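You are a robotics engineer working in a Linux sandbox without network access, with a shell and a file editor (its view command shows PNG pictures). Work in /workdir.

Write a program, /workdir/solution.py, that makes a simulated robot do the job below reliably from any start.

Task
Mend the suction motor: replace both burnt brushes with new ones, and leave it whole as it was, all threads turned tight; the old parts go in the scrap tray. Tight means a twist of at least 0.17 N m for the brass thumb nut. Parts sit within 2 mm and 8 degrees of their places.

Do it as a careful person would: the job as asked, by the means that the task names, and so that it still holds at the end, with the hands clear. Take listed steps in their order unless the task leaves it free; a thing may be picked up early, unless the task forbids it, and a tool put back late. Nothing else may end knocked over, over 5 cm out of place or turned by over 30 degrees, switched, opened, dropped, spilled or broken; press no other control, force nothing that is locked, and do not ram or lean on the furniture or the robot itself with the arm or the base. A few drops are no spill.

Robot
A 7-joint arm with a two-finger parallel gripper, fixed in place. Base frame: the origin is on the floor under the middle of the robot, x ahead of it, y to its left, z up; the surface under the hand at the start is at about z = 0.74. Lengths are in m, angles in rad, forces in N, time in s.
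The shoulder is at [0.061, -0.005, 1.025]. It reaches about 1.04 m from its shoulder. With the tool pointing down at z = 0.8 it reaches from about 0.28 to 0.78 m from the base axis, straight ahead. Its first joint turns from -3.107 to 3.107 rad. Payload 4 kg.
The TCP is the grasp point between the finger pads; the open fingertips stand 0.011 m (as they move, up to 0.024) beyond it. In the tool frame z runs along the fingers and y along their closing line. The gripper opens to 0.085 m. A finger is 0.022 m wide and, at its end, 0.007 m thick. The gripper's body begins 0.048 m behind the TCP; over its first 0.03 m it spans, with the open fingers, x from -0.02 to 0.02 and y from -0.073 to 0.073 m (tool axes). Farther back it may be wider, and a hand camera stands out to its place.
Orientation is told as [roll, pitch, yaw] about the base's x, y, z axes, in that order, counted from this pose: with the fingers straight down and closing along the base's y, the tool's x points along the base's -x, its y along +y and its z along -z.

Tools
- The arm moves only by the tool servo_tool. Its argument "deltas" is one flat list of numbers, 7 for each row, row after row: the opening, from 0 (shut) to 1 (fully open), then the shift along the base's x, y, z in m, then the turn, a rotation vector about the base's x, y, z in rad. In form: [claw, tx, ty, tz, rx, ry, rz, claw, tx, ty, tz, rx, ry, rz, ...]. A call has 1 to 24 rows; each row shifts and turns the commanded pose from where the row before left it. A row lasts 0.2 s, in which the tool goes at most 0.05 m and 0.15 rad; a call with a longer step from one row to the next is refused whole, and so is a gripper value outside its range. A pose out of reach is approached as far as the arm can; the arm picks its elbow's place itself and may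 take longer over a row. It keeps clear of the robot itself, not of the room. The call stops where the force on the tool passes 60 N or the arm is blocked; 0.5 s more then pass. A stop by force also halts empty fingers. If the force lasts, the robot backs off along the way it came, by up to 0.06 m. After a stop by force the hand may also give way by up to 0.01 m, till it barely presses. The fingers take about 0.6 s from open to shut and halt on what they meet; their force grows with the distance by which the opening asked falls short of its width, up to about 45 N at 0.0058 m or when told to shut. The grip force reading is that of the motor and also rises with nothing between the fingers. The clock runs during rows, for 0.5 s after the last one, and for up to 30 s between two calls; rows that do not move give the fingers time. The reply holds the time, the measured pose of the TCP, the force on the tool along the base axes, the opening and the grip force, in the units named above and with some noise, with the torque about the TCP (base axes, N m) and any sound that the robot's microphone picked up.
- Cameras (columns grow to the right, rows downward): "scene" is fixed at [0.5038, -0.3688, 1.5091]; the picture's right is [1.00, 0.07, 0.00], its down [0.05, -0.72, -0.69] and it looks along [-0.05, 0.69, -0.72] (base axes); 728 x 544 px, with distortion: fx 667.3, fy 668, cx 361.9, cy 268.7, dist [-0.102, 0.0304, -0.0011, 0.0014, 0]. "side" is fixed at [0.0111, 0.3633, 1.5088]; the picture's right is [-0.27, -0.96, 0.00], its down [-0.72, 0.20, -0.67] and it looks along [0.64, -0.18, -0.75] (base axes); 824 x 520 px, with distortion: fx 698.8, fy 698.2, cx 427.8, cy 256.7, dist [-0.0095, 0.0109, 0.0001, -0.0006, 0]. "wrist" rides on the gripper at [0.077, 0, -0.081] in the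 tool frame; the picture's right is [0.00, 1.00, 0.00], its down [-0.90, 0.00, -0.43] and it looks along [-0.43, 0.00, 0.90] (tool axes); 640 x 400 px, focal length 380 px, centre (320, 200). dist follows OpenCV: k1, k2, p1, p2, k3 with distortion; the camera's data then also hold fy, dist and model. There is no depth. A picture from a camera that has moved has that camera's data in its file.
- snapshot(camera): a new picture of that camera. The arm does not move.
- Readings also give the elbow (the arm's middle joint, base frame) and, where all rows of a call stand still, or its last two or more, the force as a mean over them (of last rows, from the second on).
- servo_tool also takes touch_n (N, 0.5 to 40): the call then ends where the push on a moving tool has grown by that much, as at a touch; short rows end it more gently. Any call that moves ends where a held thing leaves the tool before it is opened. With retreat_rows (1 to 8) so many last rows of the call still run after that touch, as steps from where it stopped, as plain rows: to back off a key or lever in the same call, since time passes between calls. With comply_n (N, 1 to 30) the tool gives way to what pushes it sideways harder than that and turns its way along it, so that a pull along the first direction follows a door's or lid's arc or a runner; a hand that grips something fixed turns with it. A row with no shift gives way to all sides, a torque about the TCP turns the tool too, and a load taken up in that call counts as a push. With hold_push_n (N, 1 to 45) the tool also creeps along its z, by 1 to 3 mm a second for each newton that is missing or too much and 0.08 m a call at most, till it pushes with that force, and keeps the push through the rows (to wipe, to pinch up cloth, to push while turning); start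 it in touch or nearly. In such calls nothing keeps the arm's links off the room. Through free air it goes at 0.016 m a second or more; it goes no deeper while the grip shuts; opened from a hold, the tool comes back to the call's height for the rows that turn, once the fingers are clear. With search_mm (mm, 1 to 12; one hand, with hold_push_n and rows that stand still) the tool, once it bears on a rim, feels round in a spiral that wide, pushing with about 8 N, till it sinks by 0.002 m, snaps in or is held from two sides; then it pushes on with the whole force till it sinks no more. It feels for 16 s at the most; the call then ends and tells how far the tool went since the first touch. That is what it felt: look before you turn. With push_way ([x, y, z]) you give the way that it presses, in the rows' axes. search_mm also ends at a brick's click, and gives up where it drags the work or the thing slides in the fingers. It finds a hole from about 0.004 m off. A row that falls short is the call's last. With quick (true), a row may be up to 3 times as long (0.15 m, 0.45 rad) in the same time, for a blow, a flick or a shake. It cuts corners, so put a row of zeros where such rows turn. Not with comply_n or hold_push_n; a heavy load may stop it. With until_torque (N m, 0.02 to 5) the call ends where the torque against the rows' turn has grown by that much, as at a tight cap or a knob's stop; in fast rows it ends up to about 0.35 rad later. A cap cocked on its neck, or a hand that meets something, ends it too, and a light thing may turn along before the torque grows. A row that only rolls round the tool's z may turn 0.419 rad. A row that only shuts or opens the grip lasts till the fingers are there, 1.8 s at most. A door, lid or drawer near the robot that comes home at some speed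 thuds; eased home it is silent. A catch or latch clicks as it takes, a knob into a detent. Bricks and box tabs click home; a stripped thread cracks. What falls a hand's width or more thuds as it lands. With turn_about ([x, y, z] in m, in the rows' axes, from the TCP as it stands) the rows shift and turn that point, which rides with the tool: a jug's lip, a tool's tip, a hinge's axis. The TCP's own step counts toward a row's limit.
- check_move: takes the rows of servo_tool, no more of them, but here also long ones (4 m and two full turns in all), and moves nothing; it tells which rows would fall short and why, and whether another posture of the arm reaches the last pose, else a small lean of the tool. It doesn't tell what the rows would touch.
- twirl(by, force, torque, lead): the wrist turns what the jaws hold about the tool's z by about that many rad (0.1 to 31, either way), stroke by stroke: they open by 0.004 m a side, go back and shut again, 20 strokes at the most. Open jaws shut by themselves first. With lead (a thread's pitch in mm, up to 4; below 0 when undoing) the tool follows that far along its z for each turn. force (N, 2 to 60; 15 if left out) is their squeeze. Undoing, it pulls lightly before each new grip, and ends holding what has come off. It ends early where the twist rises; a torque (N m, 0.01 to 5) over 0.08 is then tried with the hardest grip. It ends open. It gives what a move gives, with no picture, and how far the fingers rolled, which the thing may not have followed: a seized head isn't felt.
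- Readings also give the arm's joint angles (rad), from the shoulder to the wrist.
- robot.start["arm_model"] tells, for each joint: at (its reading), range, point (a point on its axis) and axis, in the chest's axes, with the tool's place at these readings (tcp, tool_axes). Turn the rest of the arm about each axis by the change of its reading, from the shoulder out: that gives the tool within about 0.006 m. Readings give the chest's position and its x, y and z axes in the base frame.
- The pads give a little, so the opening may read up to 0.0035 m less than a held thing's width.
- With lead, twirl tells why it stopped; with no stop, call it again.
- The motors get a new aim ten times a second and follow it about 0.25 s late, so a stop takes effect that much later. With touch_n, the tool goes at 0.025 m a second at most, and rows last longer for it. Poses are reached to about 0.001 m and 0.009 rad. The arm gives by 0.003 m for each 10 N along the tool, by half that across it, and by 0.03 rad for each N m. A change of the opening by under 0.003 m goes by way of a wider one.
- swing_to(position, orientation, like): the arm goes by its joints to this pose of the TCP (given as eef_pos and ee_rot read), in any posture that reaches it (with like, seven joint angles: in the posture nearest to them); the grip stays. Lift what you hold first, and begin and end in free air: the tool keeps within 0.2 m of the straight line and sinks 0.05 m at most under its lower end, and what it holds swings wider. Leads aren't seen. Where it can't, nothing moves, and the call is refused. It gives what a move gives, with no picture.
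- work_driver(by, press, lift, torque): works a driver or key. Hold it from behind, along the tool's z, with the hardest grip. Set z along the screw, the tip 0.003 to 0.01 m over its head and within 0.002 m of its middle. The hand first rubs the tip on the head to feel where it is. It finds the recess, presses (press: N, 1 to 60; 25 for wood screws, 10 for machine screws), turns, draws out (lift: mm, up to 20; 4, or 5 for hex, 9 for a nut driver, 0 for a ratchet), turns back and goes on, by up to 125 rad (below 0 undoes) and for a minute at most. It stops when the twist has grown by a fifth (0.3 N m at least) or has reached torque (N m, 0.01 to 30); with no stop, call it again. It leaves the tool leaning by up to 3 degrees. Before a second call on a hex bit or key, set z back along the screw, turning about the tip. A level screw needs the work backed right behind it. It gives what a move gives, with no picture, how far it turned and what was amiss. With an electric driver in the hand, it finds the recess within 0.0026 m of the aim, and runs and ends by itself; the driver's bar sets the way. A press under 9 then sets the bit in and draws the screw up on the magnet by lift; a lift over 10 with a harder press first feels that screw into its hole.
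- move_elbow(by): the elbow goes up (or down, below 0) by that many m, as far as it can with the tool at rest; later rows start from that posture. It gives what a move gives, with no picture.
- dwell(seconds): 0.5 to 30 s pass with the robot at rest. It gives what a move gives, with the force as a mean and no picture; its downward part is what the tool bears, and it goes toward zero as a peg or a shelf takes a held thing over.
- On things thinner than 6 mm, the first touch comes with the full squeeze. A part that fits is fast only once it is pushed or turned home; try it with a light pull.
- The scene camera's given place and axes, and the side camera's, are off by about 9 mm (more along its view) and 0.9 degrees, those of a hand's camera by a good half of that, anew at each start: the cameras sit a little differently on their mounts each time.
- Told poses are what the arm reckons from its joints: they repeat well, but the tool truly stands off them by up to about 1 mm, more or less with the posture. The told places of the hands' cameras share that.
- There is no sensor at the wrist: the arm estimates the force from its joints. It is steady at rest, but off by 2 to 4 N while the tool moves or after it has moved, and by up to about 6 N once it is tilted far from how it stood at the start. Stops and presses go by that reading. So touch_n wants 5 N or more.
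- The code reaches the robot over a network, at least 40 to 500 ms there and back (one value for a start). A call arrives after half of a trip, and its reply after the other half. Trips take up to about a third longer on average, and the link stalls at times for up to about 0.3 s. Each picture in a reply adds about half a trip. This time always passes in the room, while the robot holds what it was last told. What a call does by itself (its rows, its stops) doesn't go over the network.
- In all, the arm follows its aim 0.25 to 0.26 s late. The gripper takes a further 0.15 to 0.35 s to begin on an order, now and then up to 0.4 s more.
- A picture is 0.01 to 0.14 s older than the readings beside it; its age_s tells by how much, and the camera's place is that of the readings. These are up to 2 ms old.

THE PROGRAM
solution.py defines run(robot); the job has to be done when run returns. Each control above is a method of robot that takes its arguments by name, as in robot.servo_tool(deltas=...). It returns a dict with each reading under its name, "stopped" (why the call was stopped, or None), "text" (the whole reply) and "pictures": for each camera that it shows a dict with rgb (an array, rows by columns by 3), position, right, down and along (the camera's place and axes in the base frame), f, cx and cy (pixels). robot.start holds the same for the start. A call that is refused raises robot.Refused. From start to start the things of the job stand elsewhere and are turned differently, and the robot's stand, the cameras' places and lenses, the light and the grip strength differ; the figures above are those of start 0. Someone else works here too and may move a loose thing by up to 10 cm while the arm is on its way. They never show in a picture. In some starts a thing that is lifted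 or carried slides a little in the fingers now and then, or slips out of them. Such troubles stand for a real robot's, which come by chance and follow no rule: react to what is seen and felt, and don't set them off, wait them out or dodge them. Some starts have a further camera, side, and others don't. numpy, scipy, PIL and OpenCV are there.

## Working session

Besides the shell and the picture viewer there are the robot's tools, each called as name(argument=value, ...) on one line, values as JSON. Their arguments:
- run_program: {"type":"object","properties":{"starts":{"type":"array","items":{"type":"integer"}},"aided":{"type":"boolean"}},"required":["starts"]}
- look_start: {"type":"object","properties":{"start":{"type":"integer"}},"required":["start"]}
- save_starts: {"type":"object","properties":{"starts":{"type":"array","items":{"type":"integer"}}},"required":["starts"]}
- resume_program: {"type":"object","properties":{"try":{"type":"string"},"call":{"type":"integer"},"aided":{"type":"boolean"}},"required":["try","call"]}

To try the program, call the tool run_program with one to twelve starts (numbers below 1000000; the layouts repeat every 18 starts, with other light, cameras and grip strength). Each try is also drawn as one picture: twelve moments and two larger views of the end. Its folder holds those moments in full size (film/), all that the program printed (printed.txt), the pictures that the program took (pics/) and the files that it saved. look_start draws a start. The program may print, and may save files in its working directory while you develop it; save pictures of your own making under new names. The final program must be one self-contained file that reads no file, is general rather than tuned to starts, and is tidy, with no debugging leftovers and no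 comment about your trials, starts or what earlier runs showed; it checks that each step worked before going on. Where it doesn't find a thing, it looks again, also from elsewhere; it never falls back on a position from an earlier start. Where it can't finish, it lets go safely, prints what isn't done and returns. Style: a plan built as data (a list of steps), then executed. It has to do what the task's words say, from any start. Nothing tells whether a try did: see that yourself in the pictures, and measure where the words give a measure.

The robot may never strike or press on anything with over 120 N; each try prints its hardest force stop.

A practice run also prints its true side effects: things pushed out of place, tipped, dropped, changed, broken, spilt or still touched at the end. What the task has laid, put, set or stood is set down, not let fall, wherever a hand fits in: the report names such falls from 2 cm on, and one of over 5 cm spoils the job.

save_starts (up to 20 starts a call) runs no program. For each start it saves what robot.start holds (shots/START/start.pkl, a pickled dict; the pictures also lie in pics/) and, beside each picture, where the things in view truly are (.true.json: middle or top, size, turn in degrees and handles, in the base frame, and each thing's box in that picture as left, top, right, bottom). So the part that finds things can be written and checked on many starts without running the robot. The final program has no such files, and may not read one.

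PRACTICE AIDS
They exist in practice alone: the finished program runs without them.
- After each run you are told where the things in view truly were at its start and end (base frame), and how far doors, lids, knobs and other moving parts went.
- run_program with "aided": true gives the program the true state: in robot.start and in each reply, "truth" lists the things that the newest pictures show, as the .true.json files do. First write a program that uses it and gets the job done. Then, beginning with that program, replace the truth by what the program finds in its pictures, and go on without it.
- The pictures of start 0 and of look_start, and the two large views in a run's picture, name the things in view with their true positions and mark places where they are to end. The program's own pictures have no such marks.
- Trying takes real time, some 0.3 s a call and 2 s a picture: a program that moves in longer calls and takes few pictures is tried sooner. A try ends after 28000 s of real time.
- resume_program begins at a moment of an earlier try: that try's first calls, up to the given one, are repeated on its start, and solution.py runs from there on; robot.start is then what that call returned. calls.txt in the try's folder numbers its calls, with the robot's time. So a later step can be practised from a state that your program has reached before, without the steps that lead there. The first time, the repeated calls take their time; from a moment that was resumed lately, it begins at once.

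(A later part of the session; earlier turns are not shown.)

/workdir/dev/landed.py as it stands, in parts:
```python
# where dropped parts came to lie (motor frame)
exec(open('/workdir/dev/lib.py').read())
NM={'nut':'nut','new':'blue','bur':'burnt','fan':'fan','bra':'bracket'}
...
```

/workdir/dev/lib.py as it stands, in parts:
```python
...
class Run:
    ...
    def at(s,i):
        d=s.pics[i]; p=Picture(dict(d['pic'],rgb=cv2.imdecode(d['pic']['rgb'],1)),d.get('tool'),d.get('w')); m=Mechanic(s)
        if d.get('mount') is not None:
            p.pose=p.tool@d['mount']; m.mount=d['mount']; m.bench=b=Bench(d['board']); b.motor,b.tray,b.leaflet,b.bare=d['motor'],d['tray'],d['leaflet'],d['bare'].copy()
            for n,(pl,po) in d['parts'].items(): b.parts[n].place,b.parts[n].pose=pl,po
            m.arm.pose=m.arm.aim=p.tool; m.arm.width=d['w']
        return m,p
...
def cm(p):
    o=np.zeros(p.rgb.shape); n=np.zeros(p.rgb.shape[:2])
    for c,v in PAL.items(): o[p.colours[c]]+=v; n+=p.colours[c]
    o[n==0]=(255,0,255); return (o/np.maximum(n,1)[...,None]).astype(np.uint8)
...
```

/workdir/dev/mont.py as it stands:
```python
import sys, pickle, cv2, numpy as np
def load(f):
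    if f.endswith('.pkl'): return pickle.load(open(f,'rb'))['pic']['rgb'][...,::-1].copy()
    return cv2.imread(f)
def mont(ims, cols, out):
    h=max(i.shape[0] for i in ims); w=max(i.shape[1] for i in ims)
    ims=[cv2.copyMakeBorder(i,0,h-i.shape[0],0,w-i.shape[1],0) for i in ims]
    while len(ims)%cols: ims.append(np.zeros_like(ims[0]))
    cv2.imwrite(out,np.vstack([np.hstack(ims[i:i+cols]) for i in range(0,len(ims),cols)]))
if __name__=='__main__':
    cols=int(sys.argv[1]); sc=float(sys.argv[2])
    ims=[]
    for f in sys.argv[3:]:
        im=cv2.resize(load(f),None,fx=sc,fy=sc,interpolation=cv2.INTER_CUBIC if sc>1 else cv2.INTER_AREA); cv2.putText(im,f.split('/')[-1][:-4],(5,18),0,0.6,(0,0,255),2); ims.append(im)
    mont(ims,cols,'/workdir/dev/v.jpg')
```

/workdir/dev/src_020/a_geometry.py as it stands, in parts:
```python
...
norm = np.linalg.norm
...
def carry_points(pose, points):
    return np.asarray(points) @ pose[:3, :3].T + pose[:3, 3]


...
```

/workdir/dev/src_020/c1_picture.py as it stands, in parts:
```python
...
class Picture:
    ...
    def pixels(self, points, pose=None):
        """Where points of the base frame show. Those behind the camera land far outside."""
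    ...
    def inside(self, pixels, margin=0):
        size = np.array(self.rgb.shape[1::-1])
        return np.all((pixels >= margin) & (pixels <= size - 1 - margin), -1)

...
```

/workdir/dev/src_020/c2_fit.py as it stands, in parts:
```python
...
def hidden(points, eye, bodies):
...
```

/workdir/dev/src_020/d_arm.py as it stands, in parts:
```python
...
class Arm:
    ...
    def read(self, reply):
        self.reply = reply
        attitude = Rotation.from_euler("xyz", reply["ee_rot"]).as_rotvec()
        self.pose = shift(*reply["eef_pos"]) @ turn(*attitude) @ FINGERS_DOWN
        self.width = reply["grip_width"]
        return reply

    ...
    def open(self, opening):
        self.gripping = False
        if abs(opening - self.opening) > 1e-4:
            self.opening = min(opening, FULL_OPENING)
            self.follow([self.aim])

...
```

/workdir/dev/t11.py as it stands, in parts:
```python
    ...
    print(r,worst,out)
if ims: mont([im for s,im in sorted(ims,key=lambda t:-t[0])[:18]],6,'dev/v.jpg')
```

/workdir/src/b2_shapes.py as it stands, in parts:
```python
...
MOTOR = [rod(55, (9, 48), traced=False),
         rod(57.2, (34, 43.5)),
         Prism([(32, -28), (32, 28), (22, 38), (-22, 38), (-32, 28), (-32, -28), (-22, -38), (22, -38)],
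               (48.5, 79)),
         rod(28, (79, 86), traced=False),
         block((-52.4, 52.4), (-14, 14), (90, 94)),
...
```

run_program(starts=[0,2,3,4,6,11,14,23,25,27,33,34], aided=true)

```text
start 0: the program ran to its end; ended at 1011 s after 502 calls; force stops 0; side effects: mo burnt1 was dropped, not set down; picture: runs/020_start0/film.png
truly, at the start (base frame, m): blue carbon brush middle [0.425, 0.28, 0.748], turned 95.0 degrees; blue carbon brush middle [0.483, 0.317, 0.748], turned -92.0 degrees; end bracket middle [0.535, 0.238, 0.86], turned -45.0 degrees; brass thumb nut middle [0.568, 0.271, 0.869], turned -45.0 degrees; brass thumb nut middle [0.503, 0.206, 0.869], turned -45.0 degrees; white cooling fan middle [0.535, 0.238, 0.883], turned -45.0 degrees; burnt brush middle [0.558, 0.215, 0.842], turned -45.0 degrees; burnt brush middle [0.512, 0.261, 0.842], turned 135.0 degrees; scrap top [0.705, 0.147, 0.744], turned -45.0 degrees; suction motor middle [0.542, 0.245, 0.818], turned -45.0 degrees
truly, at the end (base frame, m): blue carbon brush middle [0.513, 0.261, 0.842], turned 134.0 degrees; blue carbon brush middle [0.557, 0.216, 0.842], turned -46.0 degrees; end bracket middle [0.535, 0.238, 0.86], turned -46.0 degrees; brass thumb nut middle [0.568, 0.271, 0.869], turned -117.0 degrees; brass thumb nut middle [0.502, 0.207, 0.869], turned -56.0 degrees; white cooling fan middle [0.535, 0.239, 0.883], turned -85.0 degrees; burnt brush middle [0.693, 0.159, 0.752], turned 46.0 degrees; burnt brush middle [0.716, 0.138, 0.752], turned -137.0 degrees; scrap top [0.705, 0.147, 0.744], turned -45.0 degrees; suction motor middle [0.542, 0.245, 0.818], turned -46.0 degrees; motor leaflet middle [0.686, 0.429, 0.873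], turned -45.0 degrees; scrap tray middle [0.705, 0.147, 0.754], turned -45.0 degrees
GAVE UP burnt brush 2

start 2: the program ran to its end; ended at 930 s after 446 calls; force stops 0; side effects: none; picture: runs/020_start2/film.png
truly, at the start (base frame, m): blue carbon brush middle [0.581, 0.022, 0.748], turned 44.0 degrees; blue carbon brush middle [0.445, -0.014, 0.748], turned 112.0 degrees; end bracket middle [0.497, -0.16, 0.86], turned -90.0 degrees; brass thumb nut middle [0.543, -0.16, 0.869], turned -90.0 degrees; brass thumb nut middle [0.451, -0.16, 0.869], turned -90.0 degrees; white cooling fan middle [0.497, -0.16, 0.883], turned -90.0 degrees; burnt brush middle [0.497, -0.193, 0.842], turned -90.0 degrees; burnt brush middle [0.497, -0.127, 0.842], turned 90.0 degrees; scrap top [0.552, -0.345, 0.744], turned -90.0 degrees; suction motor middle [0.507, -0.16, 0.818], turned -90.0 degrees
truly, at the end (base frame, m): blue carbon brush middle [0.497, -0.129, 0.842], turned 89.0 degrees; blue carbon brush middle [0.496, -0.191, 0.842], turned -91.0 degrees; end bracket middle [0.497, -0.16, 0.86], turned -91.0 degrees; brass thumb nut middle [0.543, -0.16, 0.869], turned -136.0 degrees; brass thumb nut middle [0.451, -0.159, 0.869], turned -98.0 degrees; white cooling fan middle [0.497, -0.16, 0.883], turned -90.0 degrees; burnt brush middle [0.552, -0.328, 0.752], turned 0.0 degrees; burnt brush middle [0.553, -0.362, 0.752], turned 180.0 degrees; scrap top [0.552, -0.345, 0.744], turned -90.0 degrees; suction motor middle [0.506, -0.16, 0.818], turned -91.0 degrees; motor leaflet middle [0.741, -0.16, 0.873], turned -90.0 degrees; scrap tray middle [0.552, -0.345, 0.754], turned -90.0 degrees

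start 3: the program ran to its end; ended at 1168 s after 594 calls; force stops 0; side effects: mo fan on the floor; picture: runs/020_start3/film.png
truly, at the start (base frame, m): blue carbon brush middle [0.623, 0.441, 0.748], turned 158.0 degrees; blue carbon brush middle [0.426, 0.579, 0.748], turned 80.0 degrees; end bracket middle [0.535, 0.38, 0.86], turned -45.0 degrees; brass thumb nut middle [0.568, 0.412, 0.869], turned -45.0 degrees; brass thumb nut middle [0.503, 0.347, 0.869], turned -45.0 degrees; white cooling fan middle [0.535, 0.38, 0.883], turned -45.0 degrees; burnt brush middle [0.558, 0.357, 0.842], turned -45.0 degrees; burnt brush middle [0.512, 0.403, 0.842], turned 135.0 degrees; scrap top [0.705, 0.288, 0.744], turned -45.0 degrees
truly, at the end (base frame, m): blue carbon brush middle [0.513, 0.402, 0.842], turned 134.0 degrees; blue carbon brush middle [0.556, 0.358, 0.842], turned -46.0 degrees; end bracket middle [0.534, 0.38, 0.86], turned -46.0 degrees; brass thumb nut middle [0.568, 0.412, 0.869], turned -69.0 degrees; brass thumb nut middle [0.501, 0.348, 0.869], turned -71.0 degrees; white cooling fan middle [0.402, -0.602, 0.028], turned -70.0 degrees; burnt brush middle [0.691, 0.289, 0.751], turned 43.0 degrees; burnt brush middle [0.721, 0.278, 0.752], turned -136.0 degrees; scrap top [0.705, 0.288, 0.744], turned -45.0 degrees; suction motor middle [0.541, 0.386, 0.818], turned -46.0 degrees; motor leaflet middle [0.696, 0.557, 0.873], turned -45.0 degrees; scrap tray middle [0.705, 0.288, 0.754], turned -45.0 degrees
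GAVE UP fan
GAVE UP burnt brush 1

start 4: the program ran to its end; ended at 867 s after 419 calls; force stops 0; side effects: mo burnt0 was dropped, not set down; picture: runs/020_start4/film.png
truly, at the start (base frame, m): blue carbon brush middle [0.093, 0.549, 0.748], turned 12.0 degrees; blue carbon brush middle [0.118, 0.378, 0.748], turned -66.0 degrees; end bracket middle [0.21, 0.497, 0.86], turned 0.0 degrees; brass thumb nut middle [0.21, 0.543, 0.869], turned 0.0 degrees; brass thumb nut middle [0.21, 0.451, 0.869], turned 0.0 degrees; white cooling fan middle [0.21, 0.497, 0.883], turned 0.0 degrees; burnt brush middle [0.243, 0.497, 0.842], turned 0.0 degrees; burnt brush middle [0.178, 0.497, 0.842], turned 180.0 degrees; scrap top [0.395, 0.552, 0.744], turned 0.0 degrees; suction motor middle [0.21, 0.506, 0.818], turned 0.0 degrees; valet caddy middle [-0.19, 0.492, 0.756], turned 0.0 degrees
truly, at the end (base frame, m): blue carbon brush middle [0.241, 0.497, 0.842], turned 0.0 degrees; blue carbon brush middle [0.179, 0.497, 0.842], turned 180.0 degrees; end bracket middle [0.21, 0.497, 0.86], turned 0.0 degrees; brass thumb nut middle [0.149, 0.538, 0.763], turned -24.0 degrees; brass thumb nut middle [0.21, 0.45, 0.869], turned -12.0 degrees; white cooling fan middle [0.21, 0.496, 0.883], turned 1.0 degrees; burnt brush middle [0.423, 0.571, 0.751], turned 136.0 degrees; burnt brush middle [0.38, 0.555, 0.752], turned -91.0 degrees; scrap top [0.395, 0.552, 0.744], turned 0.0 degrees; suction motor middle [0.21, 0.506, 0.818], turned 0.0 degrees; motor leaflet middle [0.234, 0.729, 0.873], turned -2.0 degrees; scrap tray middle [0.395, 0.552, 0.754], turned 0.0 degrees
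GAVE UP burnt brush 1
GAVE UP nut 2

start 6: the program ran to its end; ended at 1134 s after 620 calls; force stops 0; side effects: none; picture: runs/020_start6/film.png
truly, at the start (base frame, m): blue carbon brush middle [0.402, 0.2, 0.748], turned -103.0 degrees; blue carbon brush middle [0.442, 0.284, 0.748], turned -105.0 degrees; end bracket middle [0.571, 0.274, 0.86], turned -45.0 degrees; brass thumb nut middle [0.603, 0.306, 0.869], turned -45.0 degrees; brass thumb nut middle [0.538, 0.241, 0.869], turned -45.0 degrees; white cooling fan middle [0.571, 0.274, 0.883], turned -45.0 degrees; burnt brush middle [0.594, 0.251, 0.842], turned -45.0 degrees; burnt brush middle [0.548, 0.297, 0.842], turned 135.0 degrees; scrap top [0.74, 0.182, 0.744], turned -45.0 degrees
truly, at the end (base frame, m): blue carbon brush middle [0.549, 0.296, 0.842], turned 134.0 degrees; blue carbon brush middle [0.592, 0.252, 0.842], turned -46.0 degrees; end bracket middle [0.571, 0.274, 0.86], turned -46.0 degrees; brass thumb nut middle [0.603, 0.306, 0.869], turned -90.0 degrees; brass thumb nut middle [0.537, 0.242, 0.875], turned -36.0 degrees; white cooling fan middle [0.57, 0.274, 0.883], turned -48.0 degrees; burnt brush middle [0.728, 0.193, 0.752], turned 43.0 degrees; burnt brush middle [0.754, 0.171, 0.752], turned -137.0 degrees; scrap top [0.74, 0.182, 0.744], turned -45.0 degrees; suction motor middle [0.577, 0.281, 0.818], turned -46.0 degrees; motor leaflet middle [0.72, 0.45, 0.873], turned -44.0 degrees; scrap tray middle [0.74, 0.182, 0.754], turned -45.0 degrees
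GAVE UP burnt brush 1
GAVE UP nut 1

start 11: the program ran to its end; ended at 1178 s after 694 calls; force stops 2, the hardest at 64 N; side effects: mo burnt0 was dropped, not set down; picture: runs/020_start11/film.png
truly, at the start (base frame, m): blue carbon brush middle [0.563, 0.117, 0.748], turned 68.0 degrees; blue carbon brush middle [0.376, -0.137, 0.748], turned 81.0 degrees; end bracket middle [0.497, -0.11, 0.86], turned -90.0 degrees; brass thumb nut middle [0.543, -0.11, 0.869], turned -90.0 degrees; brass thumb nut middle [0.451, -0.11, 0.869], turned -90.0 degrees; white cooling fan middle [0.497, -0.11, 0.883], turned -90.0 degrees; burnt brush middle [0.497, -0.143, 0.842], turned -90.0 degrees; burnt brush middle [0.497, -0.078, 0.842], turned 90.0 degrees; scrap top [0.552, -0.295, 0.744], turned -90.0 degrees; suction motor middle [0.506, -0.11, 0.818], turned -90.0 degrees; motor leaflet middle [0.724, -0.082, 0.873], turned -92.0 degrees; valet caddy middle [0.492, 0.29, 0.756], turned -90.0 degrees
truly, at the end (base frame, m): blue carbon brush middle [0.498, -0.079, 0.842], turned 90.0 degrees; blue carbon brush middle [0.497, -0.141, 0.842], turned -91.0 degrees; end bracket middle [0.497, -0.11, 0.86], turned -90.0 degrees; brass thumb nut middle [0.568, -0.039, 0.762], turned -128.0 degrees; brass thumb nut middle [0.451, -0.109, 0.869], turned -103.0 degrees; white cooling fan middle [0.497, -0.11, 0.883], turned -82.0 degrees; burnt brush middle [0.553, -0.286, 0.752], turned 45.0 degrees; burnt brush middle [0.443, -0.242, 0.748], turned 176.0 degrees; scrap top [0.552, -0.295, 0.744], turned -90.0 degrees; suction motor middle [0.507, -0.11, 0.818], turned -90.0 degrees; motor leaflet middle [0.724, -0.082, 0.873], turned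 -92.0 degrees; scrap tray middle [0.552, -0.295, 0.754], turned -90.0 degrees
GAVE UP burnt brush 1
GAVE UP burnt brush 2
GAVE UP nut 2

start 14: the program ran to its end; ended at 1064 s after 502 calls; force stops 0; side effects: none; picture: runs/020_start14/film.png
truly, at the start (base frame, m): blue carbon brush middle [0.57, 0.485, 0.748], turned 28.0 degrees; blue carbon brush middle [0.569, 0.417, 0.748], turned 153.0 degrees; end bracket middle [0.641, 0.344, 0.86], turned -45.0 degrees; brass thumb nut middle [0.674, 0.377, 0.869], turned -45.0 degrees; brass thumb nut middle [0.609, 0.312, 0.869], turned -45.0 degrees; white cooling fan middle [0.641, 0.344, 0.883], turned -45.0 degrees; burnt brush middle [0.664, 0.321, 0.842], turned -45.0 degrees; burnt brush middle [0.618, 0.368, 0.842], turned 135.0 degrees; scrap top [0.718, 0.241, 0.744], turned -134.0 degrees
truly, at the end (base frame, m): blue carbon brush middle [0.663, 0.322, 0.842], turned -45.0 degrees; blue carbon brush middle [0.691, 0.246, 0.752], turned 99.0 degrees; end bracket middle [0.641, 0.344, 0.86], turned -45.0 degrees; brass thumb nut middle [0.674, 0.377, 0.869], turned -112.0 degrees; brass thumb nut middle [0.608, 0.312, 0.869], turned -53.0 degrees; white cooling fan middle [0.641, 0.344, 0.883], turned -45.0 degrees; burnt brush middle [0.734, 0.254, 0.752], turned -44.0 degrees; burnt brush middle [0.715, 0.22, 0.752], turned 137.0 degrees; scrap top [0.718, 0.241, 0.744], turned -134.0 degrees; suction motor middle [0.648, 0.351, 0.818], turned -45.0 degrees; motor leaflet middle [0.814, 0.517, 0.873], turned -45.0 degrees; scrap tray middle [0.718, 0.241, 0.754], turned -134.0 degrees
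GAVE UP new brush 2

start 23: the program ran to its end; ended at 908 s after 474 calls; force stops 0; side effects: none; picture: runs/020_start23/film.png
truly, at the start (base frame, m): blue carbon brush middle [0.399, 0.329, 0.748], turned 176.0 degrees; blue carbon brush middle [0.444, 0.56, 0.748], turned -68.0 degrees; end bracket middle [0.535, 0.38, 0.86], turned -45.0 degrees; brass thumb nut middle [0.568, 0.412, 0.869], turned -45.0 degrees; brass thumb nut middle [0.503, 0.347, 0.869], turned -45.0 degrees; white cooling fan middle [0.535, 0.38, 0.883], turned -45.0 degrees; burnt brush middle [0.558, 0.357, 0.842], turned -45.0 degrees; burnt brush middle [0.512, 0.403, 0.842], turned 135.0 degrees; scrap top [0.705, 0.288, 0.744], turned -45.0 degrees
truly, at the end (base frame, m): blue carbon brush middle [0.557, 0.358, 0.842], turned -46.0 degrees; blue carbon brush middle [0.513, 0.403, 0.842], turned 134.0 degrees; end bracket middle [0.535, 0.38, 0.86], turned -46.0 degrees; brass thumb nut middle [0.568, 0.412, 0.869], turned -172.0 degrees; brass thumb nut middle [0.495, 0.378, 0.832], turned -16.0 degrees; white cooling fan middle [0.535, 0.38, 0.883], turned -46.0 degrees; burnt brush middle [0.694, 0.301, 0.752], turned 43.0 degrees; burnt brush middle [0.717, 0.276, 0.752], turned -138.0 degrees; scrap top [0.705, 0.288, 0.744], turned -45.0 degrees; suction motor middle [0.542, 0.387, 0.818], turned -46.0 degrees; motor leaflet middle [0.713, 0.523, 0.873], turned -47.0 degrees; scrap tray middle [0.705, 0.288, 0.754], turned -45.0 degrees
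GAVE UP new brush 2
GAVE UP nut 1

start 25: the program ran to its end; ended at 1074 s after 416 calls; force stops 0; side effects: none; picture: runs/020_start25/film.png
truly, at the start (base frame, m): blue carbon brush middle [0.562, 0.138, 0.748], turned -17.0 degrees; blue carbon brush middle [0.392, 0.362, 0.748], turned -14.0 degrees; end bracket middle [0.606, 0.309, 0.86], turned -45.0 degrees; brass thumb nut middle [0.638, 0.342, 0.869], turned -45.0 degrees; brass thumb nut middle [0.573, 0.277, 0.869], turned -45.0 degrees; white cooling fan middle [0.606, 0.309, 0.883], turned -45.0 degrees; burnt brush middle [0.629, 0.286, 0.842], turned -45.0 degrees; burnt brush middle [0.583, 0.332, 0.842], turned 135.0 degrees; scrap top [0.776, 0.217, 0.744], turned -45.0 degrees; valet caddy middle [0.319, 0.588, 0.756], turned -45.0 degrees
truly, at the end (base frame, m): blue carbon brush middle [0.585, 0.332, 0.842], turned 134.0 degrees; blue carbon brush middle [0.628, 0.287, 0.842], turned -46.0 degrees; end bracket middle [0.607, 0.309, 0.86], turned -45.0 degrees; brass thumb nut middle [0.639, 0.342, 0.869], turned -117.0 degrees; brass thumb nut middle [0.573, 0.277, 0.869], turned -86.0 degrees; white cooling fan middle [0.606, 0.31, 0.883], turned -46.0 degrees; burnt brush middle [0.788, 0.204, 0.752], turned 46.0 degrees; burnt brush middle [0.765, 0.23, 0.752], turned -134.0 degrees; scrap top [0.776, 0.217, 0.744], turned -45.0 degrees; suction motor middle [0.613, 0.316, 0.818], turned -46.0 degrees; motor leaflet middle [0.778, 0.465, 0.873], turned -43.0 degrees; scrap tray middle [0.776, 0.217, 0.754], turned -45.0 degrees

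start 27: the program ran to its end; ended at 1301 s after 658 calls; force stops 0; side effects: none; picture: runs/020_start27/film.png
truly, at the start (base frame, m): blue carbon brush middle [0.436, 0.327, 0.748], turned 17.0 degrees; blue carbon brush middle [0.58, 0.149, 0.748], turned 27.0 degrees; end bracket middle [0.535, 0.238, 0.86], turned -45.0 degrees; brass thumb nut middle [0.568, 0.271, 0.869], turned -45.0 degrees; brass thumb nut middle [0.503, 0.206, 0.869], turned -45.0 degrees; white cooling fan middle [0.535, 0.238, 0.883], turned -45.0 degrees; burnt brush middle [0.558, 0.215, 0.842], turned -45.0 degrees; burnt brush middle [0.512, 0.261, 0.842], turned 135.0 degrees; scrap top [0.705, 0.146, 0.744], turned -45.0 degrees
truly, at the end (base frame, m): blue carbon brush middle [0.557, 0.217, 0.842], turned -46.0 degrees; blue carbon brush middle [0.447, 0.172, 0.755], turned -13.0 degrees; end bracket middle [0.444, 0.208, 0.758], turned -29.0 degrees; brass thumb nut middle [0.568, 0.271, 0.869], turned -88.0 degrees; brass thumb nut middle [0.502, 0.207, 0.869], turned 9.0 degrees; white cooling fan middle [0.535, 0.239, 0.883], turned -113.0 degrees; burnt brush middle [0.691, 0.156, 0.752], turned -44.0 degrees; burnt brush middle [0.717, 0.136, 0.752], turned -137.0 degrees; scrap top [0.705, 0.147, 0.744], turned -45.0 degrees; suction motor middle [0.542, 0.246, 0.818], turned -46.0 degrees; motor leaflet middle [0.726, 0.38, 0.873], turned -48.0 degrees; scrap tray middle [0.705, 0.147, 0.754], turned -45.0 degrees
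GAVE UP bracket
GAVE UP burnt brush 1
GAVE UP burnt brush 2
GAVE UP new brush 2

start 33: the program ran to its end; ended at 1152 s after 482 calls; force stops 0; side effects: mo fan on the floor; mo burnt1 was dropped, not set down; picture: runs/020_start33/film.png
truly, at the start (base frame, m): blue carbon brush middle [0.492, 0.504, 0.748], turned -58.0 degrees; blue carbon brush middle [0.384, 0.487, 0.748], turned -134.0 degrees; end bracket middle [0.571, 0.415, 0.86], turned -45.0 degrees; brass thumb nut middle [0.603, 0.448, 0.869], turned -45.0 degrees; brass thumb nut middle [0.538, 0.383, 0.869], turned -45.0 degrees; white cooling fan middle [0.571, 0.415, 0.883], turned -45.0 degrees; burnt brush middle [0.594, 0.392, 0.842], turned -45.0 degrees; burnt brush middle [0.548, 0.438, 0.842], turned 135.0 degrees; scrap top [0.74, 0.323, 0.744], turned -45.0 degrees; suction motor middle [0.577, 0.422, 0.818], turned -45.0 degrees
truly, at the end (base frame, m): blue carbon brush middle [0.592, 0.393, 0.842], turned -46.0 degrees; blue carbon brush middle [0.549, 0.438, 0.842], turned 134.0 degrees; end bracket middle [0.568, 0.27, 0.749], turned -51.0 degrees; brass thumb nut middle [0.603, 0.447, 0.869], turned -67.0 degrees; brass thumb nut middle [0.537, 0.383, 0.869], turned -12.0 degrees; white cooling fan middle [0.328, 0.247, 0.014], turned -48.0 degrees; burnt brush middle [0.742, 0.294, 0.752], turned 15.0 degrees; burnt brush middle [0.772, 0.328, 0.751], turned 180.0 degrees; scrap top [0.741, 0.323, 0.744], turned -45.0 degrees; valet caddy middle [0.284, 0.694, 0.756], turned -45.0 degrees
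GAVE UP bracket
GAVE UP burnt brush 2
GAVE UP fan

start 34: the program ran to its end; ended at 1176 s after 607 calls; force stops 0; side effects: mo burnt1 was dropped, not set down; picture: runs/020_start34/film.png
truly, at the start (base frame, m): blue carbon brush middle [0.566, 0.503, 0.748], turned 141.0 degrees; blue carbon brush middle [0.469, 0.311, 0.748], turned -147.0 degrees; end bracket middle [0.571, 0.344, 0.86], turned -45.0 degrees; brass thumb nut middle [0.603, 0.377, 0.869], turned -45.0 degrees; brass thumb nut middle [0.538, 0.312, 0.869], turned -45.0 degrees; white cooling fan middle [0.571, 0.344, 0.883], turned -45.0 degrees; burnt brush middle [0.594, 0.321, 0.842], turned -45.0 degrees; burnt brush middle [0.548, 0.368, 0.842], turned 135.0 degrees; scrap top [0.74, 0.253, 0.744], turned -45.0 degrees; suction motor middle [0.577, 0.351, 0.818], turned -45.0 degrees; scrap tray middle [0.74, 0.253, 0.754], turned -45.0 degrees
truly, at the end (base frame, m): blue carbon brush middle [0.592, 0.323, 0.842], turned -46.0 degrees; blue carbon brush middle [0.549, 0.367, 0.842], turned 134.0 degrees; end bracket middle [0.571, 0.345, 0.86], turned -46.0 degrees; brass thumb nut middle [0.604, 0.377, 0.869], turned -119.0 degrees; brass thumb nut middle [0.538, 0.313, 0.875], turned 59.0 degrees; white cooling fan middle [0.571, 0.345, 0.883], turned -29.0 degrees; burnt brush middle [0.74, 0.256, 0.752], turned 18.0 degrees; burnt brush middle [0.75, 0.239, 0.759], turned -72.0 degrees; scrap top [0.74, 0.253, 0.744], turned -45.0 degrees; suction motor middle [0.577, 0.352, 0.818], turned -46.0 degrees; motor leaflet middle [0.743, 0.517, 0.873], turned -45.0 degrees; scrap tray middle [0.74, 0.253, 0.754], turned -45.0 degrees
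GAVE UP burnt brush 2
GAVE UP nut 1
```

```bash
cd /workdir; python3 dev/landed.py 020; for d in runs/020_*; do echo $d $(grep -c DRILL $d/trace.txt); grep '!!' $d/trace.txt | sed "s/!! Trouble with//" | awk '{t=$1; $1=""; if ($0!=p) print t substr($0,1,130); p=$0}' | grep -v -e ': lost' -e Done; done
```

```text
020_start0 43 fan from [   0. -144.  182.] -> (9, [([0.0, -119.0, 12.0], 0)]) | next 89 
020_start0 66 fan from [140. -63.  12.] -> (13, [([139.0, -62.0, 12.0], 0)]) | next 66 
020_start0 85 fan from [139. -64. 183.] -> (16, [([159.0, -22.0, 12.0], 0)]) | next 47 
020_start0 105 fan from [  64. -140.  183.] -> (19, [([104.0, -93.0, 12.0], 0)]) | next 27 
020_start0 494 burnt brush 2 from [203.  57.  17.] -> (43, [([199.0, 57.0, 12.0], 0)]) | next 45 FAIL
020_start11 300 nut 2 from [-120.   91.  180.] -> (17, [([-192.0, 109.0, 11.0], 90)]) | next 91 
020_start11 328 nut 2 from [-181.   27.   13.] -> (21, [([-180.0, 42.0, 10.0], 73)]) | next 63 
020_start11 359 nut 2 from [126. -50.  13.] -> (25, [([135.0, -68.0, 10.0], 73)]) | next 33 
020_start11 446 burnt brush 1 from [193.  70. 188.] -> (36, [([177.0, 55.0, 12.0], 0)]) | next 153 FAIL
020_start11 709 new brush 1 from [  25. -121.  187.] -> (104, [([-226.0, 65.0, 8.0], 0), ([26.0, -122.0, 8.0], 0)]) | next 36 
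020_start11 990 nut 2 from [-156.   95.  182.] -> (129, [([-154.0, 96.0, 14.0], 0)]) | next 117 FAIL
020_start11 1015 nut 2 from [  0.  46. 182.] -> (133, [([-71.0, 70.0, 22.0], 0)]) | next 92 FAIL
020_start11 1131 fan from [-144.  -32.  183.] -> (169, [([-144.0, -36.0, 12.0], 0)]) | next 44 
020_start11 1148 fan from [-145.  -35.  182.] -> (172, [([-145.0, -35.0, 12.0], 0)]) | next 26 
020_start14 467 new brush 1 from [ 28.  -0. 188.] -> (34, [([-149.0, 51.0, 8.0], 0), ([104.0, -35.0, 12.0], 180)]) | next 134 
020_start14 500 new brush 1 from [ 33.   0. 187.] -> (40, [([174.0, 70.0, 7.0], 90), ([104.0, -35.0, 12.0], 180)]) | next 101 
020_start2 359 bracket from [ 162. -102.   12.] -> (22, [([165.0, -102.0, 9.0], 0)]) | next 28 
020_start2 463 new brush 1 from [-146.  -52.  188.] -> (38, [([-182.0, 85.0, 8.0], 0), ([-145.0, -50.0, 8.0], 0)]) | next 31 
020_start2 734 nut 2 from [-128.   90.  131.] -> (62, [([-128.0, 88.0, 14.0], 0)]) | next 162 
020_start23 477 new brush 2 from [-33.   0. 188.] -> (40, [([-170.0, 79.0, 8.0], 0)]) | next 65 FAIL
020_start23 499 new brush 2 from [-33.   0. 118.] -> (43, [([-31.0, 1.0, 102.0], 0)]) | next 43 FAIL
020_start23 600 nut 1 from [  0. -46. 181.] -> (67, [([-26.0, -30.0, 92.0], 0)]) | next 49 FAIL
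020_start23 669 nut 2 from [ -0.  46. 181.] -> (87, [([-95.0, 10.0, 14.0], 0), ([-26.0, -30.0, 92.0], 0)]) | next 206 
020_start25 566 new brush 2 from [-33.   0. 188.] -> (40, [([69.0, -125.0, 8.0], 0)]) | next 36 
020_start27 50 fan from [   1. -144.   12.] -> (10, [([4.0, -138.0, 12.0], 0)]) | next 34 
020_start27 400 bracket from [-157. -115.  189.] -> (27, [([-43.0, -86.0, 18.0], 14)]) | next 55 FAIL
020_start27 475 burnt brush 1 from [195.  71. 187.] -> (47, [([101.0, 30.0, 8.0], 180)]) | next 90 FAIL
020_start27 591 burnt brush 2 from [200.  57.  16.] -> (73, [([168.0, 52.0, 12.0], 180), ([200.0, 57.0, 12.0], 0)]) | next 46 FAIL
020_start27 671 new brush 1 from [131. -64.  12.] -> (95, [([-133.0, -8.0, 8.0], 0), ([101.0, -42.0, 8.0], 180)]) | next 120 
020_start27 751 new brush 1 from [131. -56. 200.] -> (105, [([-133.0, -8.0, 8.0], 0), ([-12.0, -115.0, 16.0], 53)]) | next 40 
020_start3 40 fan from [  -0. -144.  182.] -> (9, [([602.0, -788.0, -712.0], 90)]) | next 49 FAIL
020_start3 423 burnt brush 1 from [192.  75. 188.] -> (40, [([55.0, 124.0, 7.0], 90)]) | next 102 FAIL
020_start3 525 bracket from [166. -89.   0.] -> (58, [([166.0, -89.0, 9.0], 0)]) | next 0 FAIL
020_start3 533 bracket from [166. -89.   0.] -> (58, [([166.0, -89.0, 9.0], 0)]) | next 3 
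020_start3 582 new brush 1 from [-218.   65.  187.] -> (66, [([20.0, 106.0, 8.0], 0), ([-217.0, 63.0, 8.0], 0)]) | next 127 
020_start3 597 new brush 1 from [-219.   64.  187.] -> (69, [([20.0, 106.0, 8.0], 0), ([-206.0, 71.0, 7.0], 90)]) | next 113 
020_start3 652 new brush 1 from [ 24. -34. 189.] -> (77, [([20.0, 106.0, 8.0], 0), ([2.0, -128.0, 7.0], 90)]) | next 57 
020_start3 733 new brush 2 from [   4. -132.  185.] -> (90, [([0.0, -142.0, 7.0], 90)]) | next 59 
020_start33 413 bracket from [ 142. -138.  189.] -> (21, [([102.0, -101.0, 23.0], 19)]) | next 64 FAIL
020_start33 534 burnt brush 2 from [191.  82. 188.] -> (41, [([207.0, 38.0, 12.0], 0), ([203.0, 83.0, 11.0], 90)]) | next 46 FAIL
020_start33 1067 fan from [  0.   0. 182.] -> (80, [([2.0, -105.0, 12.0], 0)]) | next 82 FAIL
020_start33 1089 fan from [   3. -105.  182.] -> (83, [([-47.0, -291.0, -726.0], 143)]) | next 59 FAIL
020_start34 383 bracket from [-166.  -70.   12.] -> (23, [([-165.0, -70.0, 9.0], 0)]) | next 30 
020_start34 462 burnt brush 2 from [196.  71. 188.] -> (34, [([184.0, 55.0, 12.0], 0)]) | next 41 FAIL
020_start34 689 nut 1 from [-58. -14. 180.] -> (79, [([-203.0, -79.0, 14.0], 180)]) | next 238 FAIL
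020_start34 755 nut 1 from [123. -51. 188.] -> (88, [([136.0, -117.0, 11.0], 90)]) | next 172 FAIL
020_start34 818 nut 1 from [122. -49. 186.] -> (97, [([-110.0, -28.0, 11.0], 90)]) | next 109 FAIL
020_start34 880 nut 1 from [ -0. -46. 181.] -> (106, [([-0.0, -47.0, 135.0], 0)]) | next 47 FAIL
020_start34 946 nut 2 from [-170.   27.  182.] -> (125, [([-170.0, 27.0, 14.0], 0), ([-0.0, -47.0, 135.0], 0)]) | next 174 
020_start34 1145 fan from [  0.  -0. 183.] -> (133, [([8.0, -114.0, 12.0], 0)]) | next 28 
020_start4 406 burnt brush 1 from [197.  71. 188.] -> (25, [([214.0, 73.0, 11.0], 90)]) | next 46 FAIL
020_start4 776 nut 2 from [  0.  45. 181.] -> (69, [([-61.0, 41.0, 23.0], 0)]) | next 54 FAIL
020_start6 383 burnt brush 1 from [170.  55.  17.] -> (26, [([171.0, 54.0, 12.0], 0)]) | next 45 FAIL
020_start6 500 new brush 2 from [ -67. -174.  189.] -> (55, [([-68.0, -171.0, 8.0], 0)]) | next 118 
020_start6 518 new brush 2 from [-33.   0. 188.] -> (58, [([-66.0, -146.0, 7.0], 90)]) | next 100 
020_start6 674 nut 1 from [ -0. -46. 146.] -> (82, [([-0.0, -46.0, 135.0], 0)]) | next 252 FAIL
runs/020_start0 5
43.4 'pull the fan off': the part slipped out of the fingers
494.1 'lay the second burnt brush in the scrap tray': the part slipped out of the fingers
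539.3 'lay the second burnt brush in the scrap tray': the part is not to be seen
runs/020_start11 8
300.6 'undo the second thumb nut': the part slipped out of the fingers
446.0 'lay the first burnt brush in the scrap tray': the part slipped out of the fingers
475.8 'lay the first burnt brush in the scrap tray': the arm was stopped on its way: stopped in row 2: the arm was blocked (hand on som
495.6 'lay the first burnt brush in the scrap tray': the part is no longer where it was
566.8 'lay the first burnt brush in the scrap tray': the arm was stopped on its way: stopped in row 2: the force on the tool passed its
599.6 'lay the first burnt brush in the scrap tray': the arm was stopped on its way: stopped in row 2: the force on the tool passed its
623.5 'lay the second burnt brush in the scrap tray': something is in the way where the part should go
709.3 'fit the first new brush, its carbon toward the shaft': the part slipped out of the fingers
990.7 'screw the second thumb nut tight': the part slipped out of the fingers
1023.5 'screw the second thumb nut tight': the part is no longer where it was
1131.2 'push the fan home': the part slipped out of the fingers
runs/020_start14 2
467.3 'fit the first new brush, its carbon toward the shaft': the part slipped out of the fingers
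481.2 'fit the first new brush, its carbon toward the shaft': the fingers did not shut on the part
500.5 'fit the first new brush, its carbon toward the shaft': the part slipped out of the fingers
644.5 'fit the second new brush, its carbon toward the shaft': the part is not to be seen
runs/020_start2 2
359.5 'lift the end bracket off': the part slipped out of the fingers
463.8 'fit the first new brush, its carbon toward the shaft': the part slipped out of the fingers
734.6 'screw the second thumb nut tight': the part slipped out of the fingers
runs/020_start23 4
477.7 'fit the second new brush, its carbon toward the shaft': the part slipped out of the fingers
543.3 'fit the second new brush, its carbon toward the shaft': the part is not to be seen
600.6 'screw the first thumb nut tight': the part slipped out of the fingers
650.1 'screw the first thumb nut tight': the part is not to be seen
669.9 'screw the second thumb nut tight': the part slipped out of the fingers
runs/020_start25 1
566.3 'fit the second new brush, its carbon toward the shaft': the part slipped out of the fingers
runs/020_start27 6
50.9 'pull the fan off': the part slipped out of the fingers
400.1 'lift the end bracket off': the part slipped out of the fingers
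455.5 'lift the end bracket off': the part is not to be seen
475.1 'lay the first burnt brush in the scrap tray': the part slipped out of the fingers
511.9 'lay the first burnt brush in the scrap tray': the part is not to be seen in the tray
565.6 'lay the first burnt brush in the scrap tray': the part is not to be seen
591.8 'lay the second burnt brush in the scrap tray': the part slipped out of the fingers
638.0 'lay the second burnt brush in the scrap tray': the part is not to be seen
671.4 'fit the first new brush, its carbon toward the shaft': the part slipped out of the fingers
725.1 'fit the first new brush, its carbon toward the shaft': the fingers did not shut on the part
751.6 'fit the first new brush, its carbon toward the shaft': the part slipped out of the fingers
816.6 'fit the second new brush, its carbon toward the shaft': the part is no longer where it was
1256.6 'push the fan home': the part is no longer where it was
runs/020_start3 7
40.7 'pull the fan off': the part slipped out of the fingers
90.0 'pull the fan off': the part is not to be seen
423.4 'lay the first burnt brush in the scrap tray': the part slipped out of the fingers
436.9 'lay the first burnt brush in the scrap tray': the part is no longer where it was
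478.9 'lay the first burnt brush in the scrap tray': the part does not stay in one place
515.8 'lay the first burnt brush in the scrap tray': something is in the way where the part should go
525.5 'lay the first burnt brush in the scrap tray': the part slipped out of the fingers
533.6 'let go safely': the part slipped out of the fingers
582.5 'fit the first new brush, its carbon toward the shaft': the part slipped out of the fingers
733.2 'fit the second new brush, its carbon toward the shaft': the part slipped out of the fingers
runs/020_start33 4
413.1 'lift the end bracket off': the part slipped out of the fingers
425.6 'lift the end bracket off': the part is no longer where it was
534.6 'lay the second burnt brush in the scrap tray': the part slipped out of the fingers
580.7 'lay the second burnt brush in the scrap tray': the part is not to be seen
1067.3 'push the fan home': the part slipped out of the fingers
1149.6 'push the fan home': the part is not to be seen
runs/020_start34 7
383.2 'lift the end bracket off': the part slipped out of the fingers
462.3 'lay the second burnt brush in the scrap tray': the part slipped out of the fingers
503.9 'lay the second burnt brush in the scrap tray': the part is not to be seen
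618.2 'put the end bracket back': the part is no longer where it was
689.3 'screw the first thumb nut tight': the part slipped out of the fingers
854.5 'screw the first thumb nut tight': the part is not where it was set down
880.4 'screw the first thumb nut tight': the part slipped out of the fingers
928.1 'screw the first thumb nut tight': the part is not to be seen
946.3 'screw the second thumb nut tight': the part slipped out of the fingers
1145.1 'push the fan home': the part slipped out of the fingers
runs/020_start4 2
406.1 'lay the first burnt brush in the scrap tray': the part slipped out of the fingers
452.6 'lay the first burnt brush in the scrap tray': the part is not to be seen
776.0 'screw the second thumb nut tight': the part slipped out of the fingers
830.7 'screw the second thumb nut tight': the part is not to be seen
runs/020_start6 4
383.4 'lay the first burnt brush in the scrap tray': the part slipped out of the fingers
429.3 'lay the first burnt brush in the scrap tray': the part is not to be seen
500.6 'fit the second new brush, its carbon toward the shaft': the part slipped out of the fingers
674.4 'screw the first thumb nut tight': the part slipped out of the fingers
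708.6 'screw the first thumb nut tight': the part is no longer where it was
```

```bash
cd /workdir; awk '$1>=445 && $1<=500' runs/020_start11/trace.txt | cut -c1-220 | grep -v 'find_loose  -> $' | head -40; echo; awk '$1>=466 && $1<=501' runs/020_start14/trace.txt | cut -c1-200; echo;  awk '$1>=423 && $1<=440' runs/020_start3/trace.txt | cut -c1-200
```

```text
 446.0 !! Trouble with 'lay the first burnt brush in the scrap tray': the part slipped out of the fingers
 448.4 pic#36 call 222 find w=24.0 elbow 1.32
 448.4 find_loose  -> 0.24 <623.3 -269.7 740.0 y107.1 l0.0,0.0>
 450.0 pic#37 call 224 look_round w=24.0 elbow 1.39
 451.9 pic#38 call 226 look_round w=24.0 elbow 1.27
 453.9 pic#39 call 228 look_round w=24.0 elbow 1.33
 455.9 pic#40 call 230 look_round w=24.0 elbow 1.25
 458.9 pic#41 call 232 look_round w=24.0 elbow 1.41
 460.7 pic#42 call 234 look_round w=24.0 elbow 1.32
 463.4 pic#43 call 236 look_round w=24.0 elbow 1.43
 463.4 find_loose  -> 0.50 <255.2 -60.3 740.0 y90.5 l0.0,0.0> 0.33 <255.0 108.4 740.0 y90.3 l0.0,0.0>
 466.8 pic#44 call 238 find w=24.0 elbow 1.45
 469.9 pic#45 call 240 look_round w=24.0 elbow 1.39
 474.4    resync in move call 242 <791.2 -108.3 1039.1 y171.6 l-2.2,-15.2v> <784.9 -115.3 1039.4 y170.5 l-3.0,-15.7v>
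 475.8 !! Trouble with 'lay the first burnt brush in the scrap tray': the arm was stopped on its way: stopped in row 2: the arm was blocked (hand on something outside); the commanded pose is now the measured one
 480.6    resync in move call 245 <259.3 -61.6 959.6 y162.8 l3.0,9.8v> <257.7 -62.1 960.2 y162.8 l2.7,11.0v>
 481.6 pic#46 call 247 find w=24.0 elbow 1.45
 483.8 pic#47 call 249 look_round w=24.0 elbow 1.44
 483.8 find_loose  -> 0.43 <254.6 -59.4 740.0 y90.0 l0.0,0.0> 0.22 <254.8 106.1 740.0 y93.6 l0.0,0.0>
 486.0 pic#48 call 251 look_round w=24.0 elbow 1.41
 487.8 pic#49 call 253 look_round w=24.0 elbow 1.41
 490.0 pic#50 call 255 look_round w=24.0 elbow 1.44
 490.0 find_loose  -> 0.41 <467.1 40.2 740.0 y15.1 l0.0,0.0> 0.73 <253.1 -228.6 740.0 y106.8 l0.0,0.0>
 490.0 choose_grasp  -> <253.1 -228.6 772.2 y106.8 l0.0,0.0v> 0.0145
 495.6 pic#51 call 258 pick_up w=24.0 elbow 1.41
 495.6 !! Trouble with 'lay the first burnt brush in the scrap tray': the part is no longer where it was
 498.4 pic#52 call 261 find w=24.0 elbow 1.44

 467.3 !! Trouble with 'fit the first new brush, its carbon toward the shaft': the part slipped out of the fingers
 469.5 pic#34 call 215 find w=22.7 elbow 1.22
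 469.5 find_loose  -> 
 472.4 pic#35 call 217 look_round w=22.7 elbow 1.25
 472.4 find_loose  -> 0.79 <571.2 485.9 740.0 y28.3 l0.0,0.0>
 472.4 choose_grasp  -> <571.2 485.9 772.2 y-151.7 l0.0,0.0v> 0.0139
 476.1 pic#36 call 220 pick_up w=22.7 elbow 1.17
 476.1 find_loose  -> 0.88 <571.5 485.3 740.0 y28.3 l0.0,0.0>
 476.1 choose_grasp  -> <571.5 485.3 772.2 y-151.7 l0.0,0.0v> 0.0139
 478.8 feel <571.5 485.3 772.2 y-151.7 l0.0,0.0v><571.7 485.0 772.2 y-151.7 l-0.2,-0.1v>  -> True
 481.2 !! Trouble with 'fit the first new brush, its carbon toward the shaft': the fingers did not shut on the part
 484.1 pic#37 call 227 find w=22.7 elbow 1.21
 484.1 find_loose  -> 0.84 <566.4 569.2 740.0 y34.7 l0.0,0.0>
 484.1 choose_grasp  -> <562.2 565.1 773.2 y-149.8 l3.1,-4.3v> 0.0139
 487.5 pic#38 call 230 pick_up w=22.7 elbow 1.13
 487.5 find_loose  -> 0.87 <566.6 568.5 740.0 y34.7 l0.0,0.0>
 487.5 choose_grasp  -> <562.4 564.4 773.1 y-149.8 l3.0,-4.2v> 0.0139
 490.3 feel <562.4 564.4 773.1 y-149.8 l3.0,-4.2v><563.0 564.4 773.4 y-150.0 l3.2,-4.2v>  -> True
 492.7 pic#39 call 235 pick_up w=14.0 elbow 1.10
 492.7 measure_held  -> <2.4 -0.0 33.5 y179.7 l-0.0,-5.3v> 0.92
 495.9    DRILL drop at row 11/14
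 499.3    call 237 [0.661, 0.3244, 0.9603] heard: thud
 500.5 !! Trouble with 'fit the first new brush, its carbon toward the shaft': the part slipped out of the fingers

 423.4 !! Trouble with 'lay the first burnt brush in the scrap tray': the part slipped out of the fingers
 425.8 pic#40 call 205 find w=24.1 elbow 1.21
 425.8 find_loose  -> 0.70 <661.2 429.3 740.0 y44.4 l0.0,0.0>
 425.8 choose_grasp  -> <657.0 422.8 775.2 y-136.9 l21.5,-14.0v> 0.0145
 431.8 pic#41 call 208 pick_up w=24.1 elbow 1.26
 431.8 find_loose  -> 0.75 <660.6 429.5 740.0 y-133.4 l0.0,0.0>
 431.8 choose_grasp  -> <655.4 424.0 774.6 y-133.4 l18.2,-17.2v> 0.0145
 436.9 pic#42 call 212 pick_up w=24.1 elbow 1.26
 436.9 find_loose  -> 0.64 <660.1 429.5 740.0 y-134.9 l0.0,0.0>
 436.9 !! Trouble with 'lay the first burnt brush in the scrap tray': the part is no longer where it was
```

```bash
cd /workdir; cat > dev/t13.py <<'E'
# t13.py 'RUN:i0:i1:x,y,z(motor frame mm)' ... : crops + masks round a point, in the n nearest views
exec(open('/workdir/dev/lib.py').read())
ims=[]; n=int(sys.argv[1])
for a in sys.argv[2:]:
    r,i0,i1,P=a.split(':'); R=Run(r); V=[]
    for i in range(int(i0),int(i1)):
        m,p=R.at(i); c=carry_points(m.bench.motor,np.array(eval(P))/1000); px=p.pixels(c)
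        if p.inside(px,50) and not hidden(c[None],p.pose[:3,3],p.fingers+[(MOTOR,m.bench.motor)])[0]: V.append((norm(c-p.pose[:3,3]),i,p,px.astype(int)))
    for d,i,p,c in (sorted(V,key=lambda v:v[0])*n)[:n]:
        w=np.s_[c[1]-50:c[1]+50,c[0]-50:c[0]+50]; im=cv2.resize(p.rgb[w][...,::-1].astype(np.uint8),None,fx=2,fy=2,interpolation=cv2.INTER_CUBIC); cv2.putText(im,f'{r[9:]}#{i}',(2,14),0,.45,(0,0,255),1)
        ims+=[im,cv2.resize(cm(p)[w],None,fx=2,fy=2,interpolation=0)]
mont(ims,8,'dev/v.jpg')
E
python3 dev/t13.py 2 020_start11:133:150:-71,70,22 020_start4:69:85:-61,41,23 020_start23:67:85:-26,-30,92 020_start34:106:122:0,-47,135 020_start27:27:45:-43,-86,18 020_start33:21:26:102,-101,23 020_start14:34:60:104,-35,12 020_start4:25:40:214,73,11 020_start23:43:60:-31,1,102 020_start27:105:118:-12,-115,16
```

```text
(no output)
```

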